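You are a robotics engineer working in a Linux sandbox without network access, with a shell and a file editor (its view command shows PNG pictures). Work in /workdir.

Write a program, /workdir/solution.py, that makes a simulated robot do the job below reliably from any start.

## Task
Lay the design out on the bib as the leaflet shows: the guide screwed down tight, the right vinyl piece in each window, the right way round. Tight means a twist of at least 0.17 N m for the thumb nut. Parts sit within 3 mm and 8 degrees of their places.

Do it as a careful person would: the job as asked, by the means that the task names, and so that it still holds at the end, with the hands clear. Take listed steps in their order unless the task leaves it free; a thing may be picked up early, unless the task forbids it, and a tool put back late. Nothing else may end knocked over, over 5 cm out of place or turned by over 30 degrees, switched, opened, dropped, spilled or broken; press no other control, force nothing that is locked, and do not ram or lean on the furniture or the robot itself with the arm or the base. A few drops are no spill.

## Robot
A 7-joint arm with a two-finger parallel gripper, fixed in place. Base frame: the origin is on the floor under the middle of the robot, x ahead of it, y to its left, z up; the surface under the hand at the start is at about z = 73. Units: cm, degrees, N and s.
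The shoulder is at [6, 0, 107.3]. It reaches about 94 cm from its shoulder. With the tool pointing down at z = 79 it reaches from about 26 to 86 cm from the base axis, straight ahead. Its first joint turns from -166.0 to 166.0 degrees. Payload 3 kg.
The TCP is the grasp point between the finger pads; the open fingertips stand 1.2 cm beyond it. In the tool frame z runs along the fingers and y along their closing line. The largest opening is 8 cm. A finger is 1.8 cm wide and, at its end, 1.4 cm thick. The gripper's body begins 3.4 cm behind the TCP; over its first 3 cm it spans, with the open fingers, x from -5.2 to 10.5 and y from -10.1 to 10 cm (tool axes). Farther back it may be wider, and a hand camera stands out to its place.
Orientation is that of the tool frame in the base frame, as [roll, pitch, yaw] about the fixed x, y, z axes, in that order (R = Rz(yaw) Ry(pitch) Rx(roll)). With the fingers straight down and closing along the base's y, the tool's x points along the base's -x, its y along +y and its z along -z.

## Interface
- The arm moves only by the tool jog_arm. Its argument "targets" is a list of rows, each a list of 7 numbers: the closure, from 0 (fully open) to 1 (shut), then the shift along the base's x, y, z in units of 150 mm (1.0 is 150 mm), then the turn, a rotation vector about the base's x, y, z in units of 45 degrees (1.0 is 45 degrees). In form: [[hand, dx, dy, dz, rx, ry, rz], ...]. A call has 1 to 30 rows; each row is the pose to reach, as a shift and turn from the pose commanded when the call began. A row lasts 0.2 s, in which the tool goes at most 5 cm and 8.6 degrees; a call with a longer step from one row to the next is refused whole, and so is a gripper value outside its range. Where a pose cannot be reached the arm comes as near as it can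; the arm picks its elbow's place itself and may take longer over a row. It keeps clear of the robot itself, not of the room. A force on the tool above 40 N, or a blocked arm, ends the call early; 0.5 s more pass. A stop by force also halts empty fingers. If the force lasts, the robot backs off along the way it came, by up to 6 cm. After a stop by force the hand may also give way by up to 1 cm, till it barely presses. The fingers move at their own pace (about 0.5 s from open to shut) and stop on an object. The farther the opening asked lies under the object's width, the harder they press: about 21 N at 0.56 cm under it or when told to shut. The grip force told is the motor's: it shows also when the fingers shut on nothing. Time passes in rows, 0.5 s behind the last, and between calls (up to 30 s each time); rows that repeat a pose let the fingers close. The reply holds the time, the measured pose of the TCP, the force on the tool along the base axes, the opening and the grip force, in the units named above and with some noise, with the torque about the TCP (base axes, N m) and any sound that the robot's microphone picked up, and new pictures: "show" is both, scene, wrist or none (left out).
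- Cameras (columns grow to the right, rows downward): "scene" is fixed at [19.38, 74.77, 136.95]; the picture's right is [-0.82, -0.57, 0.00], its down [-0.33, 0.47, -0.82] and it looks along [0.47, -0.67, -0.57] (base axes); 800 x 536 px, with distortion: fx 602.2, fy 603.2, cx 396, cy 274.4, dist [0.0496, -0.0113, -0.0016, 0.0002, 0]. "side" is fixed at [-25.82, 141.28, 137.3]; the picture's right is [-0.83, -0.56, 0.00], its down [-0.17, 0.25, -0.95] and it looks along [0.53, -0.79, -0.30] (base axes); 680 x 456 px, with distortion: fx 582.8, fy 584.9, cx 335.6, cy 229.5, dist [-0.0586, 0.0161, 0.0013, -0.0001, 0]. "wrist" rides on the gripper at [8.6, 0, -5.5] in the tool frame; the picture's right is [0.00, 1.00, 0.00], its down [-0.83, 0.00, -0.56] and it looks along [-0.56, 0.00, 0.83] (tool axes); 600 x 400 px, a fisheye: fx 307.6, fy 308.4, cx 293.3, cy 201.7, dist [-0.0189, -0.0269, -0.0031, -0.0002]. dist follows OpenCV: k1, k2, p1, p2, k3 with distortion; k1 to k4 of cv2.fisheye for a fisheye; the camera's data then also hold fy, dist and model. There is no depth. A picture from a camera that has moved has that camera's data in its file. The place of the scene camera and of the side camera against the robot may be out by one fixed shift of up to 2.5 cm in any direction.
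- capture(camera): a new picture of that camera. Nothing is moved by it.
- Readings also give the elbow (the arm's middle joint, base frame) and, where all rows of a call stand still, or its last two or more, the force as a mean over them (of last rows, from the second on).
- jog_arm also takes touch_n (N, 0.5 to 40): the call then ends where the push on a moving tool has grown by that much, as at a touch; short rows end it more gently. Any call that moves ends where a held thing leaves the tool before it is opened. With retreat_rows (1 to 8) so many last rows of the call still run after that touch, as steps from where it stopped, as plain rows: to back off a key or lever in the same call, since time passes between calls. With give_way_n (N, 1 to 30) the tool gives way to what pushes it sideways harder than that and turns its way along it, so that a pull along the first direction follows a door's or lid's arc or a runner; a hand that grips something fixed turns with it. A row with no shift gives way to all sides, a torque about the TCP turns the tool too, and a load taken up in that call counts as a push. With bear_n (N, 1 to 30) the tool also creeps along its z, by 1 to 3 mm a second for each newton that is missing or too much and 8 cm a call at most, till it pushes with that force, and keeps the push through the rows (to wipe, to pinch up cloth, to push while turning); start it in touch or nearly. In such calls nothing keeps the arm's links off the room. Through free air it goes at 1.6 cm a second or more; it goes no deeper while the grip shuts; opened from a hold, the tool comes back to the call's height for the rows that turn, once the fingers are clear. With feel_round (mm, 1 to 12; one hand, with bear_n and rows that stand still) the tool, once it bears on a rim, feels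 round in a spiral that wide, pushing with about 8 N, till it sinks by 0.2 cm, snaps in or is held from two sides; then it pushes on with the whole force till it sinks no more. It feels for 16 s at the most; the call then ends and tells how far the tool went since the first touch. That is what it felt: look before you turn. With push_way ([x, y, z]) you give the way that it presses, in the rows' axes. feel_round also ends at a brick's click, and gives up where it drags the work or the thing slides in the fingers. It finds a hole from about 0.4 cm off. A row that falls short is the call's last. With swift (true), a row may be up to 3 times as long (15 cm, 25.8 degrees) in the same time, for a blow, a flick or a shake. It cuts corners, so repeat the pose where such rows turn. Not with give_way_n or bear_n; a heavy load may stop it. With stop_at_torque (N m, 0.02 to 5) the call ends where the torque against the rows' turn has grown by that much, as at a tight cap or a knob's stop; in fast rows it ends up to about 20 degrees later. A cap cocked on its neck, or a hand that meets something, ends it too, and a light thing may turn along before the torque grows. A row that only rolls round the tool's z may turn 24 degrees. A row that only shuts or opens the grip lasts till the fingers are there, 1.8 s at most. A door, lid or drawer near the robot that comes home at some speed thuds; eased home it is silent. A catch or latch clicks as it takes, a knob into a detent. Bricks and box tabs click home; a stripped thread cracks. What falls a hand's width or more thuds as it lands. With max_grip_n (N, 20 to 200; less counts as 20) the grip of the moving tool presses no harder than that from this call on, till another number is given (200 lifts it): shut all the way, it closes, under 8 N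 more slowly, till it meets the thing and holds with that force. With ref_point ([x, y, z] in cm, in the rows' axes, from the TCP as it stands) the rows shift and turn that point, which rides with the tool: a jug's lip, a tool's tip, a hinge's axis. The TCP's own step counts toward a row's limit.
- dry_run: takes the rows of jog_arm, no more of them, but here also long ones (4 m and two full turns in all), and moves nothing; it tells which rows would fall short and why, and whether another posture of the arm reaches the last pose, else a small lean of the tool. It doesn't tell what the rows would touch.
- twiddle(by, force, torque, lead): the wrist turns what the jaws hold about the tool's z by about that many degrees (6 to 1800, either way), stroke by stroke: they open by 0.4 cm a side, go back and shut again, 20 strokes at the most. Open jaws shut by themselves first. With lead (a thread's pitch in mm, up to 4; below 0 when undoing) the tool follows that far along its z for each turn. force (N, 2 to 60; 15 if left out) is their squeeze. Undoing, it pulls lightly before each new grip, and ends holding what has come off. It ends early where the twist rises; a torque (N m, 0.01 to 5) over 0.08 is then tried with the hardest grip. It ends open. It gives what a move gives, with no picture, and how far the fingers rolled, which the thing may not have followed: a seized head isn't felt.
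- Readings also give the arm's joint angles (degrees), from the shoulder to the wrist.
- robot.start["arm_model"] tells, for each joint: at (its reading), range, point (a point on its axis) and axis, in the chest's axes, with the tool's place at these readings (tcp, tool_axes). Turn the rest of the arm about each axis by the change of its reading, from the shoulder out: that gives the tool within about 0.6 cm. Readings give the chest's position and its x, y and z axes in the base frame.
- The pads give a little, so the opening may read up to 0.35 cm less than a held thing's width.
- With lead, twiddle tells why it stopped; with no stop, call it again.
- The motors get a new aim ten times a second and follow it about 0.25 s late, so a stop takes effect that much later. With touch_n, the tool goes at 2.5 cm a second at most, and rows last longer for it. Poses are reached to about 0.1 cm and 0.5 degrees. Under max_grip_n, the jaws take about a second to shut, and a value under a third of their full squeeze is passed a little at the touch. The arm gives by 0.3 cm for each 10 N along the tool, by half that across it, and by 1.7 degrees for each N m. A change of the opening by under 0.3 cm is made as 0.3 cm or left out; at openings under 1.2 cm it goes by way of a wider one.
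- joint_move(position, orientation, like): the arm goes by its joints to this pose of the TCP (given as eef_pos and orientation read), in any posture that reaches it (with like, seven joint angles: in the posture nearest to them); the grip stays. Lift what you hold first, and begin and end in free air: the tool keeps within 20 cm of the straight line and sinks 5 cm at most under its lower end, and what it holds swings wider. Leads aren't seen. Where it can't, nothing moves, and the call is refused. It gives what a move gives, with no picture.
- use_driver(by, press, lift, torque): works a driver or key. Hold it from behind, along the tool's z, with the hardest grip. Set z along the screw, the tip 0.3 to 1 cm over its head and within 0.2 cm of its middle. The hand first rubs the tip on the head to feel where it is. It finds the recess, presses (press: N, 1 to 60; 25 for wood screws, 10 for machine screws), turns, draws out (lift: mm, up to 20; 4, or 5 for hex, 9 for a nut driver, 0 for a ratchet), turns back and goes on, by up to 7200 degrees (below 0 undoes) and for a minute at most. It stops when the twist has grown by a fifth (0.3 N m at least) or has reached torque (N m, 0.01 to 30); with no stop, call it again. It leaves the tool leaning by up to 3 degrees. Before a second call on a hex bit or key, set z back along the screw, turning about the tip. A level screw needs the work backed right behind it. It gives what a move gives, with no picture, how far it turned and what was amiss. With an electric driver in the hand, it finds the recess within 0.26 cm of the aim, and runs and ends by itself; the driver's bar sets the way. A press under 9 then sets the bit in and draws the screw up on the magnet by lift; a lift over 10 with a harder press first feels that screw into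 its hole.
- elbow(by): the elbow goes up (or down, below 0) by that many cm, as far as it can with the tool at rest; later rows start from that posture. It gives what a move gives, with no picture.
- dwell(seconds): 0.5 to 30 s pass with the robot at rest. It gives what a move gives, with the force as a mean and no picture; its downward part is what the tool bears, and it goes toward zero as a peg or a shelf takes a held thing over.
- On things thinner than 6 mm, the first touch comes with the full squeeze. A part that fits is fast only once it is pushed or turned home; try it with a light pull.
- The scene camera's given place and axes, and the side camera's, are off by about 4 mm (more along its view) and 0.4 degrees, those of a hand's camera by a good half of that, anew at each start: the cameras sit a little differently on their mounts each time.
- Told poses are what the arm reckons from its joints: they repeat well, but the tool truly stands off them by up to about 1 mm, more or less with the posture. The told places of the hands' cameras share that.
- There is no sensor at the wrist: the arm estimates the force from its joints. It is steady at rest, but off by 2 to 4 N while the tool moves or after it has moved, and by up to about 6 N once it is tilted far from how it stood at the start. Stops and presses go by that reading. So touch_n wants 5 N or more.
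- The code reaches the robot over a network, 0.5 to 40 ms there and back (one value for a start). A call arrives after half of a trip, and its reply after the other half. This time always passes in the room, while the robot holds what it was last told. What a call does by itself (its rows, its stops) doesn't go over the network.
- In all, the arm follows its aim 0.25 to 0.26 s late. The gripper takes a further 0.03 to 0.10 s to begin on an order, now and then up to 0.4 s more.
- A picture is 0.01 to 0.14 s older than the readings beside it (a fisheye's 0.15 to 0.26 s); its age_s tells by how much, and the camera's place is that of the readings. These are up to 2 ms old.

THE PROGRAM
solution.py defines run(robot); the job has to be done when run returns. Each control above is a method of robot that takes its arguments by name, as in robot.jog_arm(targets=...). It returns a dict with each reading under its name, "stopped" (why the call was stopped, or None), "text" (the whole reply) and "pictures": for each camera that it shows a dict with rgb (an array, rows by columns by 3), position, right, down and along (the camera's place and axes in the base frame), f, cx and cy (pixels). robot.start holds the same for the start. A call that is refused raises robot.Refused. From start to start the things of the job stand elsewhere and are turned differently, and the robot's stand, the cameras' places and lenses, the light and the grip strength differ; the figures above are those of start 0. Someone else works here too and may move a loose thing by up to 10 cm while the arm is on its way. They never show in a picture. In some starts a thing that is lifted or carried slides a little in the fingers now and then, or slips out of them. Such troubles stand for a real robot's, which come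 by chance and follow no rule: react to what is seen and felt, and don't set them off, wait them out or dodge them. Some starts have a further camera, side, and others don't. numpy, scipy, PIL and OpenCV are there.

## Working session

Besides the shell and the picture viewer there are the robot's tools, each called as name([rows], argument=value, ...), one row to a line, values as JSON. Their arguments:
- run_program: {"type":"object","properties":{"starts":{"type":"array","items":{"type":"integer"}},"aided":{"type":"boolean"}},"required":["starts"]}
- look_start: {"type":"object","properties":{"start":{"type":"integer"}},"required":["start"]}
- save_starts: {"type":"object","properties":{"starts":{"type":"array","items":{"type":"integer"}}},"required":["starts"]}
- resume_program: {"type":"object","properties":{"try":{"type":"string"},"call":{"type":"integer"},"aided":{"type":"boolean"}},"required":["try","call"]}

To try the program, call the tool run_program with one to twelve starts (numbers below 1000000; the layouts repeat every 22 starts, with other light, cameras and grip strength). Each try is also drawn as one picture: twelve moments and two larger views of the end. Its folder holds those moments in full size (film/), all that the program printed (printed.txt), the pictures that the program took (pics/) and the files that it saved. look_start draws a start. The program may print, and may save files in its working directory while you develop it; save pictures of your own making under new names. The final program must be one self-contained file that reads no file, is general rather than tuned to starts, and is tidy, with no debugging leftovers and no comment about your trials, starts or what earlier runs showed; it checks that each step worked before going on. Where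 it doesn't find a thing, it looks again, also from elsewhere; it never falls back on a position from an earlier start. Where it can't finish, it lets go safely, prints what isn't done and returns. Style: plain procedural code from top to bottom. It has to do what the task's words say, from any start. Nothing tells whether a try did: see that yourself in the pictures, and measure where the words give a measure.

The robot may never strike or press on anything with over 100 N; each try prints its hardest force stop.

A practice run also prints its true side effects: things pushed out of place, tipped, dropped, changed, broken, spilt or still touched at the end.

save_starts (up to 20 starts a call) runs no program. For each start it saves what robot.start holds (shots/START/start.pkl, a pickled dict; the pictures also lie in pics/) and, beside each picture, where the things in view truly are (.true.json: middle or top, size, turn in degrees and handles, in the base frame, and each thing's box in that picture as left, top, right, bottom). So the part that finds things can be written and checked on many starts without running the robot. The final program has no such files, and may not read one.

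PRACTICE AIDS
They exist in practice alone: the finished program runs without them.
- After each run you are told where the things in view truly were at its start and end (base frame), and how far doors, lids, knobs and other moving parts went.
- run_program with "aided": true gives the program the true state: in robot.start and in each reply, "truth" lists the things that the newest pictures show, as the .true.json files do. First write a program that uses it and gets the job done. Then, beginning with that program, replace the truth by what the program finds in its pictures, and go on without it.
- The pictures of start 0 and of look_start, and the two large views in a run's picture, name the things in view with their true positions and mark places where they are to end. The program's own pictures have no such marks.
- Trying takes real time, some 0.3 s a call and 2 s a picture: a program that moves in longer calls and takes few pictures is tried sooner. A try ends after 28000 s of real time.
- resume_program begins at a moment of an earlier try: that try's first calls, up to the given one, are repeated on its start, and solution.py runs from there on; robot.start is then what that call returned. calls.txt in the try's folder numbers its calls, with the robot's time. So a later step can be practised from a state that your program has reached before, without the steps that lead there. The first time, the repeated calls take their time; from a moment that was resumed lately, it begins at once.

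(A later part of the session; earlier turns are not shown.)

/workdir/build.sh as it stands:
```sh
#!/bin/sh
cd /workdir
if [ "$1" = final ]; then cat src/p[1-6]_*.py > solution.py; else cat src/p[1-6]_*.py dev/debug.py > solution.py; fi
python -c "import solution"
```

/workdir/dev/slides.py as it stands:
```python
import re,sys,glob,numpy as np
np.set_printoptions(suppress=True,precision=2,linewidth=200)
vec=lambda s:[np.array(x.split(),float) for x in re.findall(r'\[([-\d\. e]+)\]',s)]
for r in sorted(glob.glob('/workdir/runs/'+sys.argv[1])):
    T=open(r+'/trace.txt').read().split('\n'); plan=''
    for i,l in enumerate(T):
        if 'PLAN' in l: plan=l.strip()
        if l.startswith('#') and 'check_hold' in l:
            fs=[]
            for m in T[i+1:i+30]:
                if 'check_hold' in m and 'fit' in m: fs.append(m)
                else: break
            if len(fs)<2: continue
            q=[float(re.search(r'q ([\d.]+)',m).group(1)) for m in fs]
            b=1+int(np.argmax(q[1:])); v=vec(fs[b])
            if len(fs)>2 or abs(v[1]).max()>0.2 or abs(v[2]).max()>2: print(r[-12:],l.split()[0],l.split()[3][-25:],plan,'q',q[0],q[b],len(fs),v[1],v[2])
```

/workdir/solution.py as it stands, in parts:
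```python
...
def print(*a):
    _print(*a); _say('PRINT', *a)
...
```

View /workdir/dev/a.png

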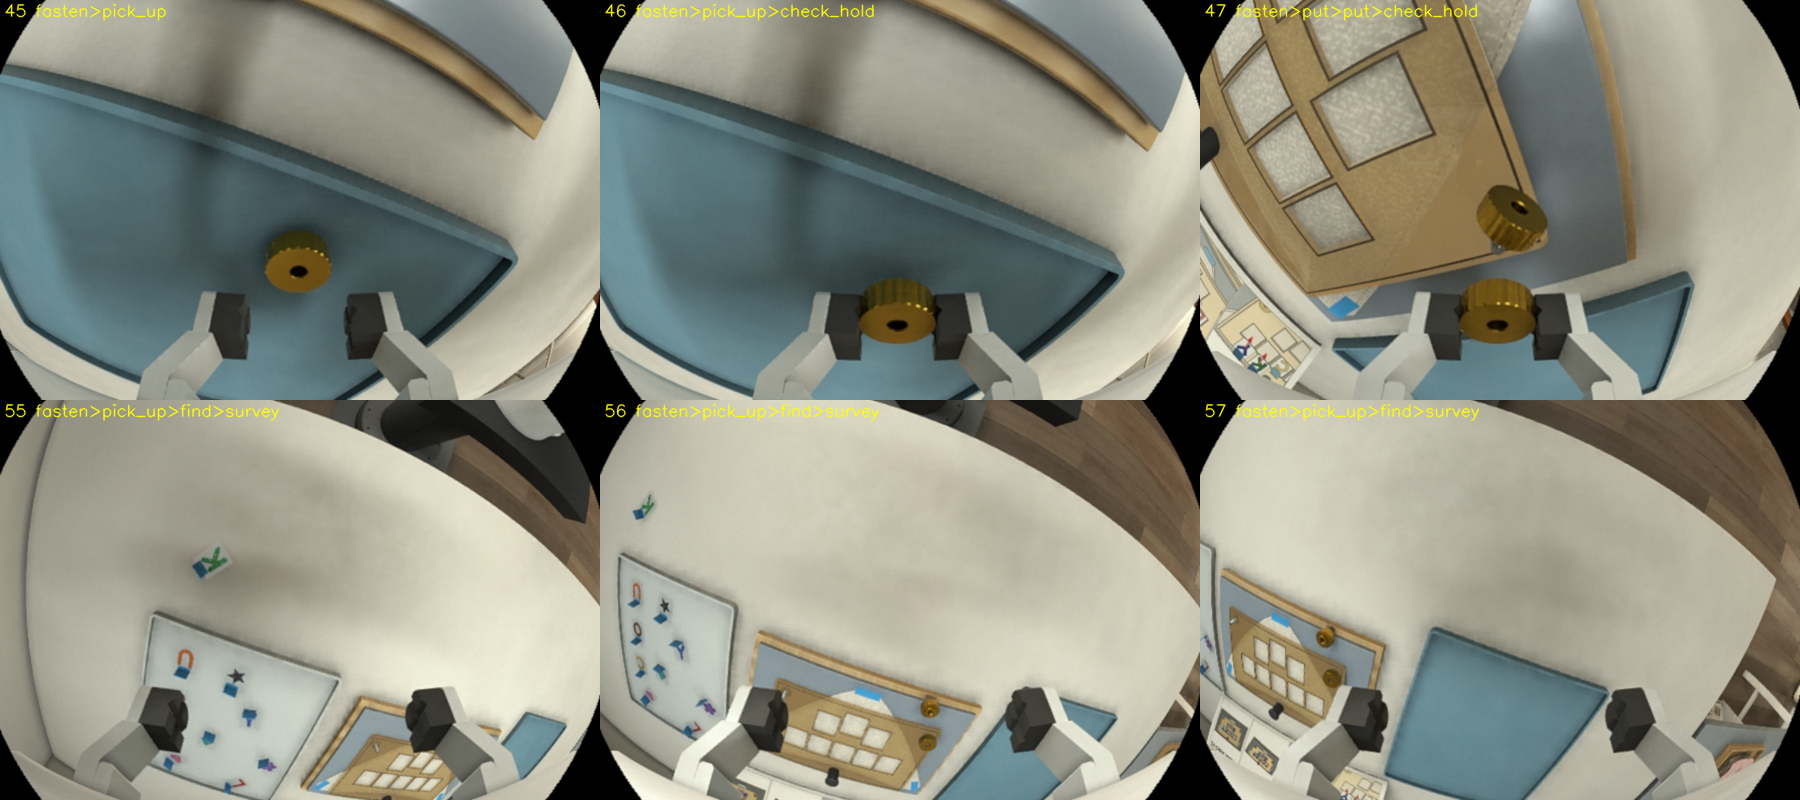

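```bash
cd /workdir; python dev/slides.py '03[34]_*'; python dev/slides.py '04[12]_*'
```

```text
033_start110 #32 fasten>pick_up>check_hold PLAN nut (10, 9) q 0.77 0.82 22 [0.18 0.02 0.13] [-0.74  7.18  0.04]
033_start114 #60 lay_piece>put>check_hold PLAN L (0, 0) q 0.78 0.79 22 [-0.28  0.02 -0.03] [-0.11 -8.49  0.41]
033_start115 #97 >take_anew>put>check_hold PLAN Y (325, 18) q 0.77 0.8 22 [-0.11  0.01 -0.01] [-0.17 -3.16 -0.07]
033_start116 #34 fasten>put>check_hold PLAN nut (60, 0) q 0.75 0.75 22 [-0.16 -0.01  0.1 ] [-0.1  -2.96 -0.  ]
033_start116 #44 fasten>pick_up>check_hold PLAN nut (20, 6) q 0.75 0.78 22 [-0.23  0.03  0.09] [ 0.2  -4.41 -0.03]
033_start116 #45 fasten>put>check_hold PLAN nut (20, 6) q 0.7 0.78 22 [0.31 0.01 0.05] [-0.52  8.86  0.01]
033_start116 #57 lay_piece>put>check_hold PLAN L (0, 0) q 0.79 0.93 22 [-0.55 -0.02 -0.16] [ 1.62 -8.69  1.75]
033_start118 #32 fasten>pick_up>check_hold PLAN nut (80, 0) q 0.73 0.77 22 [-0.09 -0.   -0.19] [0.44 0.9  0.03]
033_start118 #33 fasten>put>check_hold PLAN nut (80, 0) q 0.69 0.81 22 [-0.02  0.   -0.48] [-0.86 -5.9   0.04]
033_start118 #34 fasten>put>check_hold PLAN nut (80, 0) q 0.66 0.77 22 [-0.1   0.02  0.02] [-0.45 -3.25  0.02]
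033_start118 #44 fasten>pick_up>check_hold PLAN nut (70, 0) q 0.79 0.81 22 [0.08 0.01 0.09] [0.14 6.02 0.01]
033_start118 #46 fasten>put>check_hold PLAN nut (70, 0) q 0.75 0.79 22 [ 0.22  0.   -0.08] [ 0.05 12.21  0.01]
033_start118 #47 fasten>put>check_hold PLAN nut (70, 0) q 0.71 0.77 22 [ 0.05  0.01 -0.24] [-0.09 -4.47  0.  ]
033_start122 #61 fasten>put>check_hold PLAN nut (40, 0) q 0.78 0.82 22 [-0.12  0.01 -0.38] [ 0.24 -6.81 -0.02]
033_start122 #62 fasten>put>check_hold PLAN nut (40, 0) q 0.71 0.75 22 [-0.02 -0.01 -0.42] [-0.07  5.62 -0.01]
033_start122 #73 fasten>put>check_hold PLAN nut (350, 3) q 0.75 0.83 22 [-0.06  0.01 -0.03] [-0.15 -2.25  0.01]
033_start122 #74 fasten>put>check_hold PLAN nut (350, 3) q 0.78 0.78 22 [-0.18 -0.    0.12] [-0.02 -2.96  0.  ]
033_start123 #33 fasten>put>check_hold PLAN nut (10, 12) q 0.75 0.78 22 [-0.3   0.   -0.09] [  0.38 -13.52  -0.13]
033_start123 #34 fasten>put>check_hold PLAN nut (10, 12) q 0.75 0.83 22 [ 0.04 -0.   -0.14] [-0.41  7.05  0.05]
033_start128 #32 fasten>pick_up>check_hold PLAN nut (90, 0) q 0.79 0.88 22 [-0.21  0.01 -0.54] [-0.13 -8.14  0.01]
034_start122 #33 fasten>put>check_hold PLAN nut (40, 0, 0) q 0.75 0.84 2 [ 0.15  0.   -0.09] [-0.04  2.27 -0.  ]
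034_start122 #51 fasten>put>check_hold PLAN nut (90, 0, 0) q 0.74 0.79 2 [-0.14 -0.    0.09] [-0.09 -2.06 -0.  ]
034_start122 #106 _piece>pick_up>check_hold PLAN flower (215, -36, 3) q 0.36 0.95 2 [-0.19  0.03 -0.28] [ 0.16 -0.76 -0.09]
034_start134 #49 fasten>put>check_hold PLAN nut (60, 0, 0) q 0.72 0.81 2 [-0.23 -0.    0.15] [-0.02 -2.55 -0.  ]
034_start134 #51 fasten>put>check_hold PLAN nut (60, 0, 0) q 0.8 0.83 2 [-0.09 -0.01  0.04] [ 0.05 -2.16  0.  ]
034_start139 #32 fasten>pick_up>check_hold PLAN nut (50, 0, 0) q 0.8 0.83 2 [-0.08  0.01  0.  ] [ 0.01 -2.64  0.  ]
034_start139 #54 _piece>pick_up>check_hold PLAN L (180, 0, 6) q 0.43 1.0 2 [-0.04  0.03 -0.24] [ 0.08 -0.3   0.03]
034_start140 #37 fasten>pick_up>check_hold PLAN nut (30, 15, 0) q 0.69 0.72 23 [ 0.05  0.   -0.28] [-0.06  2.61  0.01]
034_start140 #38 fasten>put>check_hold PLAN nut (30, 15, 0) q 0.71 0.72 23 [-0.31  0.01 -0.03] [  0.05 -15.12  -0.02]
034_start140 #39 fasten>put>check_hold PLAN nut (30, 15, 0) q 0.74 0.75 23 [ 0.24 -0.   -0.28] [-0.01  8.25  0.  ]
034_start140 #52 fasten>put>check_hold PLAN nut (60, 0, 0) q 0.8 0.77 2 [-0.12 -0.01  0.07] [-0.01 -2.47 -0.  ]
034_start140 #81 lay_piece>put>check_hold PLAN C (180, -27, 0) q 0.88 1.0 2 [-0.11  0.02  0.08] [ 0.03 -2.68  0.17]
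034_start143 #32 fasten>pick_up>check_hold PLAN nut (60, 0, 0) q 0.73 0.79 2 [-0.14  0.01  0.12] [-0.   -2.12 -0.  ]
034_start143 #46 fasten>put>check_hold PLAN nut (80, 0, 0) q 0.81 0.85 23 [-0.37 -0.02 -0.24] [ -0.07 -14.     0.01]
034_start146 #39 fasten>put>check_hold PLAN nut (80, 0, 0) q 0.65 0.72 23 [-0.13 -0.01  0.08] [-0.01 -2.28 -0.  ]
034_start146 #49 fasten>pick_up>check_hold PLAN nut (60, 0, 0) q 0.64 0.8 23 [0.18 0.01 0.01] [0.03 6.37 0.  ]
034_start149 #34 fasten>put>check_hold PLAN nut (30, 3, 0) q 0.74 0.93 2 [-0.18 -0.01  0.12] [-0.05 -2.07  0.  ]
034_start149 #44 fasten>pick_up>check_hold PLAN nut (80, 0, 0) q 0.8 0.79 2 [-0.15 -0.    0.08] [-0.11 -2.62 -0.  ]
034_start150 #32 fasten>pick_up>check_hold PLAN nut (0, 6, 0) q 0.76 0.82 2 [-0.11  0.01  0.06] [-0.05 -2.04  0.  ]
034_start150 #44 fasten>pick_up>check_hold PLAN nut (80, 0, 0) q 0.82 0.76 2 [-0.12  0.01  0.04] [-0.04 -2.54 -0.  ]
034_start150 #45 fasten>put>check_hold PLAN nut (80, 0, 0) q 0.84 0.81 2 [-0.12  0.    0.06] [ 0.01 -2.43  0.  ]
034_start150 #46 fasten>put>check_hold PLAN nut (80, 0, 0) q 0.77 0.85 23 [-0.09  0.   -0.09] [ 0.02 -7.54 -0.  ]
034_start152 #32 fasten>pick_up>check_hold PLAN nut (20, 0, 0) q 0.77 0.8 2 [-0.13 -0.    0.08] [ 0.04 -2.03  0.  ]
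034_start152 #45 fasten>put>check_hold PLAN nut (70, 0, 0) q 0.16 0.92 2 [0.06 0.   0.23] [-0.05  0.87  0.  ]
034_start152 #72 _piece>pick_up>check_hold PLAN C (210, -27, 0) q 0.99 1.0 2 [-0.25 -0.   -0.1 ] [ 0.24  0.54 -0.17]
041_start200 #32 fasten>pick_up>check_hold PLAN nut (50, 3, 0) q 0.81 0.83 2 [-0.2   0.02  0.12] [ 0.07 -2.5  -0.  ]
041_start200 #44 fasten>pick_up>check_hold PLAN nut (90, 0, 0) q 0.86 0.79 2 [-0.23  0.02  0.12] [ 0.04 -3.56  0.  ]
041_start200 #45 fasten>put>check_hold PLAN nut (90, 0, 0) q 0.71 0.77 2 [-0.24  0.01  0.15] [ 0.01 -3.21  0.  ]
041_start200 #46 fasten>put>check_hold PLAN nut (90, 0, 0) q 0.69 0.75 2 [-0.19  0.    0.12] [ 0.07 -2.73  0.  ]
041_start201 #112 lay_piece>put>check_hold PLAN heart (180, 0, 0) q 0.97 0.84 2 [ 0.22  0.   -0.18] [-0.29  1.93  0.02]
041_start206 #46 fasten>put>check_hold PLAN nut (120, 0, 0) q 0.71 0.82 2 [-0.19 -0.01  0.14] [ 0.02 -2.05  0.  ]
041_start208 #44 fasten>pick_up>check_hold PLAN nut (90, 0, 0) q 0.0 0.0 23 [0. 0. 0.] [0. 0. 0.]
041_start208 #52 fasten>put>check_hold PLAN nut (90, 0, 0) q 0.7 0.76 23 [-0.23 -0.    0.09] [-0.02 -6.2   0.  ]
041_start209 #32 fasten>pick_up>check_hold PLAN nut (70, 0, 0) q 0.78 0.85 2 [-0.14  0.02  0.1 ] [ 0.03 -2.24  0.  ]
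041_start209 #34 fasten>put>check_hold PLAN nut (70, 0, 0) q 0.79 0.75 2 [-0.18  0.02  0.11] [ 0.08 -2.67  0.  ]
041_start210 #33 fasten>put>check_hold PLAN nut (50, 0, 0) q 0.76 0.82 2 [-0.2   0.    0.14] [ 0.13 -2.05  0.  ]
041_start210 #94 lay_piece>put>check_hold PLAN Y (0, 0, 0) q 0.91 0.99 2 [ 0.02 -0.   -0.01] [0.1  2.17 0.1 ]
041_start210 #102 _piece>pick_up>check_hold PLAN flower (215, -36, 3) q 0.42 0.97 23 [0.26 0.02 0.24] [-0.18  0.61 -0.04]
041_start211 #32 fasten>pick_up>check_hold PLAN nut (70, 0, 0) q 0.8 0.92 2 [-0.14  0.01  0.09] [ 0.06 -2.29  0.  ]
042_start212 #89 _piece>pick_up>check_hold PLAN C (0, 0, 0) q 0.62 1.0 2 [0.07 0.01 0.05] [-0.2   7.11  0.08]
042_start212 #129 _piece>pick_up>check_hold PLAN heart (0, 0, 0) q 0.24 0.98 2 [ 0.13  0.02 -0.38] [0.25 0.22 0.1 ]
042_start213 #39 fasten>pick_up>check_hold PLAN nut (80, 0, 0) q 0.73 0.77 2 [-0.08  0.    0.01] [-0.08 -2.36 -0.  ]
042_start213 #46 fasten>pick_up>check_hold PLAN nut (110, 0, 0) q 0.81 0.83 23 [-0.4  -0.   -0.26] [ -0.12 -15.54   0.02]
042_start213 #48 fasten>put>put>check_hold PLAN nut (110, 0, 0) q 0.74 0.77 2 [-0.19  0.01  0.1 ] [ 0.01 -2.92  0.  ]
042_start213 #66 fasten>pick_up>check_hold PLAN nut (90, 0, 0) q 0.55 0.68 23 [-0.25  0.01 -0.05] [  0.08 -14.22  -0.01]
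042_start213 #67 fasten>put>put>check_hold PLAN nut (90, 0, 0) q 0.55 0.64 23 [ 0.09  0.01 -0.07] [-0.08  0.27 -0.  ]
042_start213 #68 fasten>put>put>check_hold PLAN nut (90, 0, 0) q 0.56 0.61 23 [-0.05 -0.   -0.23] [-0.02  0.43 -0.  ]
042_start213 #82 fasten>pick_up>check_hold PLAN nut (0, 0, 0) q 0.41 0.66 23 [ 0.08  0.02 -0.18] [ 0.05 -3.72  0.  ]
042_start213 #83 fasten>put>put>check_hold PLAN nut (0, 0, 0) q 0.48 0.69 23 [ 0.16  0.   -0.41] [-0.07  2.56 -0.  ]
042_start213 #84 fasten>put>put>check_hold PLAN nut (0, 0, 0) q 0.61 0.68 23 [-0.11 -0.02  0.  ] [-0.01 -8.05  0.  ]
042_start214 #51 fasten>put>put>check_hold PLAN nut (90, 0, 0) q 0.74 0.78 23 [ 0.02 -0.    0.06] [-0.02  1.6  -0.  ]
042_start214 #85 _piece>pick_up>check_hold PLAN C (180, 0, 0) q 0.53 0.99 2 [-0.09  0.02  0.01] [ 0.18 -7.86 -0.32]
042_start214 #125 _piece>pick_up>check_hold PLAN heart (180, 0, 0) q 0.54 0.93 2 [-0.14  0.04 -0.16] [-0.16 -7.8  -0.01]
042_start215 #47 fasten>put>put>check_hold PLAN nut (0, 0, 0) q 0.58 0.72 23 [ 0.06  0.   -0.37] [-0.34  6.68 -0.04]
042_start215 #48 fasten>put>put>check_hold PLAN nut (0, 0, 0) q 0.74 0.8 23 [-0.31  0.02 -0.25] [ -0.19 -14.66   0.03]
042_start215 #61 fasten>put>put>check_hold PLAN nut (150, 0, 0) q 0.74 0.8 23 [-0.17  0.   -0.  ] [-0.1  -7.07  0.01]
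042_start215 #67 fasten>pick_up>check_hold PLAN nut (80, 0, 0) q 0.65 0.79 2 [-0.18  0.02  0.11] [ 0.07 -2.75  0.  ]
042_start215 #69 fasten>put>put>check_hold PLAN nut (80, 0, 0) q 0.76 0.75 23 [-0.06 -0.   -0.03] [-0.12 -3.05  0.  ]
042_start215 #70 fasten>put>put>check_hold PLAN nut (80, 0, 0) q 0.46 0.81 2 [ 0.05 -0.01 -0.01] [-0.06  3.92  0.  ]
042_start215 #72 fasten>put>put>check_hold PLAN nut (80, 0, 0) q 0.68 0.78 2 [ 0.07  0.   -0.05] [-0.08  2.08  0.01]
042_start215 #73 fasten>put>put>check_hold PLAN nut (80, 0, 0) q 0.63 0.73 23 [ 0.03  0.01 -0.02] [-0.06  2.57  0.01]
042_start215 #74 fasten>put>put>check_hold PLAN nut (80, 0, 0) q 0.61 0.75 2 [ 0.05  0.01 -0.03] [-0.07  2.89  0.01]
042_start215 #75 fasten>put>put>check_hold PLAN nut (80, 0, 0) q 0.62 0.73 23 [0.03 0.02 0.17] [0.05 8.45 0.  ]
042_start215 #81 fasten>pick_up>check_hold PLAN nut (90, 0, 0) q 0.59 0.79 23 [ 0.17  0.01 -0.39] [ 0.   12.32  0.  ]
042_start215 #82 fasten>put>put>check_hold PLAN nut (90, 0, 0) q 0.71 0.8 2 [ 0.33  0.01 -0.2 ] [-0.09  4.4  -0.  ]
042_start215 #84 fasten>put>put>check_hold PLAN nut (90, 0, 0) q 0.73 0.78 23 [ 0.02  0.01 -0.19] [-0.03 -4.44  0.  ]
042_start215 #85 fasten>put>put>check_hold PLAN nut (90, 0, 0) q 0.71 0.77 2 [ 0.27  0.   -0.18] [-0.06  3.84 -0.  ]
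042_start215 #86 fasten>put>put>check_hold PLAN nut (90, 0, 0) q 0.73 0.8 23 [ 0.03  0.01 -0.21] [-0.04 -5.    0.  ]
042_start215 #99 fasten>pick_up>check_hold PLAN nut (40, 0, 0) q 0.67 0.75 23 [-0.17  0.01 -0.08] [ 0.04 -7.63 -0.  ]
042_start215 #101 fasten>put>put>check_hold PLAN nut (40, 0, 0) q 0.69 0.74 23 [-0.08 -0.   -0.09] [-0.11 -6.92  0.01]
042_start217 #45 fasten>pick_up>check_hold PLAN nut (60, 0, 0) q 0.73 0.81 2 [-0.15  0.01  0.06] [-0.05 -2.16 -0.  ]
042_start217 #47 fasten>put>put>check_hold PLAN nut (60, 0, 0) q 0.73 0.87 2 [-0.18  0.01  0.11] [-0.   -2.15 -0.  ]
042_start217 #65 fasten>pick_up>check_hold PLAN nut (90, 0, 0) q 0.75 0.83 2 [-0.17  0.01  0.1 ] [ 0.04 -2.19  0.  ]
042_start217 #67 fasten>put>put>check_hold PLAN nut (90, 0, 0) q 0.61 0.72 23 [ 0.19 -0.02  0.21] [ 0.04 11.83  0.01]
042_start217 #101 _piece>pick_up>check_hold PLAN C (180, 0, 0) q 0.7 1.0 2 [-0.11  0.01 -0.03] [ 0.07 -7.81 -0.04]
042_start217 #141 _piece>pick_up>check_hold PLAN heart (180, 0, 0) q 0.42 1.0 2 [ 0.06  0.01 -0.06] [0.14 5.84 0.11]
```

```bash
cd /workdir; ./build.sh final; python - <<'E'
import ast,re
s=open('solution.py').read(); t=ast.parse(s)
defs=set()
for n in t.body:
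    if isinstance(n,(ast.FunctionDef,ast.ClassDef)): defs.add(n.name)
    elif isinstance(n,ast.Assign):
        for x in ast.walk(n.targets[0]):
            if isinstance(x,ast.Name): defs.add(x.id)
    elif isinstance(n,(ast.Import,ast.ImportFrom)):
        for a in n.names: defs.add(a.asname or a.name)
used={}
for x in ast.walk(t):
    if isinstance(x,ast.Name) and isinstance(x.ctx,ast.Load): used[x.id]=used.get(x.id,0)+1
print('unused',[d for d in defs if d not in used])
for f in [n for n in t.body if isinstance(n,ast.FunctionDef)]:
    st={x.id for x in ast.walk(f) if isinstance(x,ast.Name) and isinstance(x.ctx,ast.Store)}|{a.arg for a in f.args.args}
    ld={x.id for x in ast.walk(f) if isinstance(x,ast.Name) and isinstance(x.ctx,ast.Load)}
    if st-ld-{'_'}: print(f.name,'unused locals',st-ld-{'_'})
    if st&defs: print(f.name,'shadows',st&defs)
for i,l in enumerate(s.split('\n'),1):
    if len(l)>120: print(i,len(l),l.strip()[:70])
print([ (m.start(), len(m.group())) for m in re.finditer(r'\n{4,}',s)])
E
```

```text
unused ['run']
guide_outline unused locals {'eye'}
jig_outline unused locals {'eye'}
22 125 HULL = np.array([*product((-3.3, -1.1, 1.1, 3.3), np.linspace(-10.2, 1
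137 126 ((-0.08, 1.3), (1.55, 1.3), (1.7, -0.7), (-0.08, -0.7)), ((0.6, -0.4),
147 125 return np.array([(x - half_x, y - half_y), (x + half_x, y - half_y), (
194 122 'heart': (336, 0.45, [(0, [(0, -1.32), *arc(0.58, 0.09, 0.6, 0.6, -47,
263 128 return np.concatenate([glyph_outline(name, eye), tab_outline(eye), bes
287 121 JIG_EDGES = np.concatenate([edge_loop(PAD, PAD_TOP, BLUE, 1.0), *(edge
394 122 return np.concatenate([((pixels(view, carried(back @ nudged(guess, tri
438 129 body=np.array([*product(np.linspace(-11.7, 11.7, 9), np.linspace(-7.7,
440 125 pattern=[(contrast(windows, plate & ~windows) + contrast(ground & ~pla
444 121 pad, bib, tapes, base = (painted(polygons, 20, grain) for polygons in 
486 125 scores.append(sum(cv2.matchTemplate(layer, cv2.warpAffine(part.astype(
502 128 film, foot = (painted([box(0, y, *half)], 3, grain) & (sight > 0) for 
541 122 return np.linalg.norm((goal - job.tool)[:3, 3]) < leeway and np.linalg
634 127 if all(room(job, carried(tool, points)) > 0.8 for a, b in zip(stops, s
726 123 shot = look_at(job, place, LOOKS[name].distance, *((0, -10), (60, -5),
774 123 for cost, turn, pitch, roll in sorted((cost + abs(pitch) * (0.5 + abs(
775 125 for (turn, cost), pitch, roll in product(turns.items(), range(-39, 40,
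977 136 job.jig = levelled(fit(jig_outline, jig, [shot, look_at(job, jig[:3, 3
999 130 nut, share = fit(nut_outline, shifted(job.guide @ stud, UP * NUT_TRAVE
1107 125 job = SimpleNamespace(robot=robot, closure=0.0, held=None, gripped=Non
1108 124 leaflet=None, jig=None, guide=None, last_seen={}, emptied=[], blocked=
[(18157, 4)]
```

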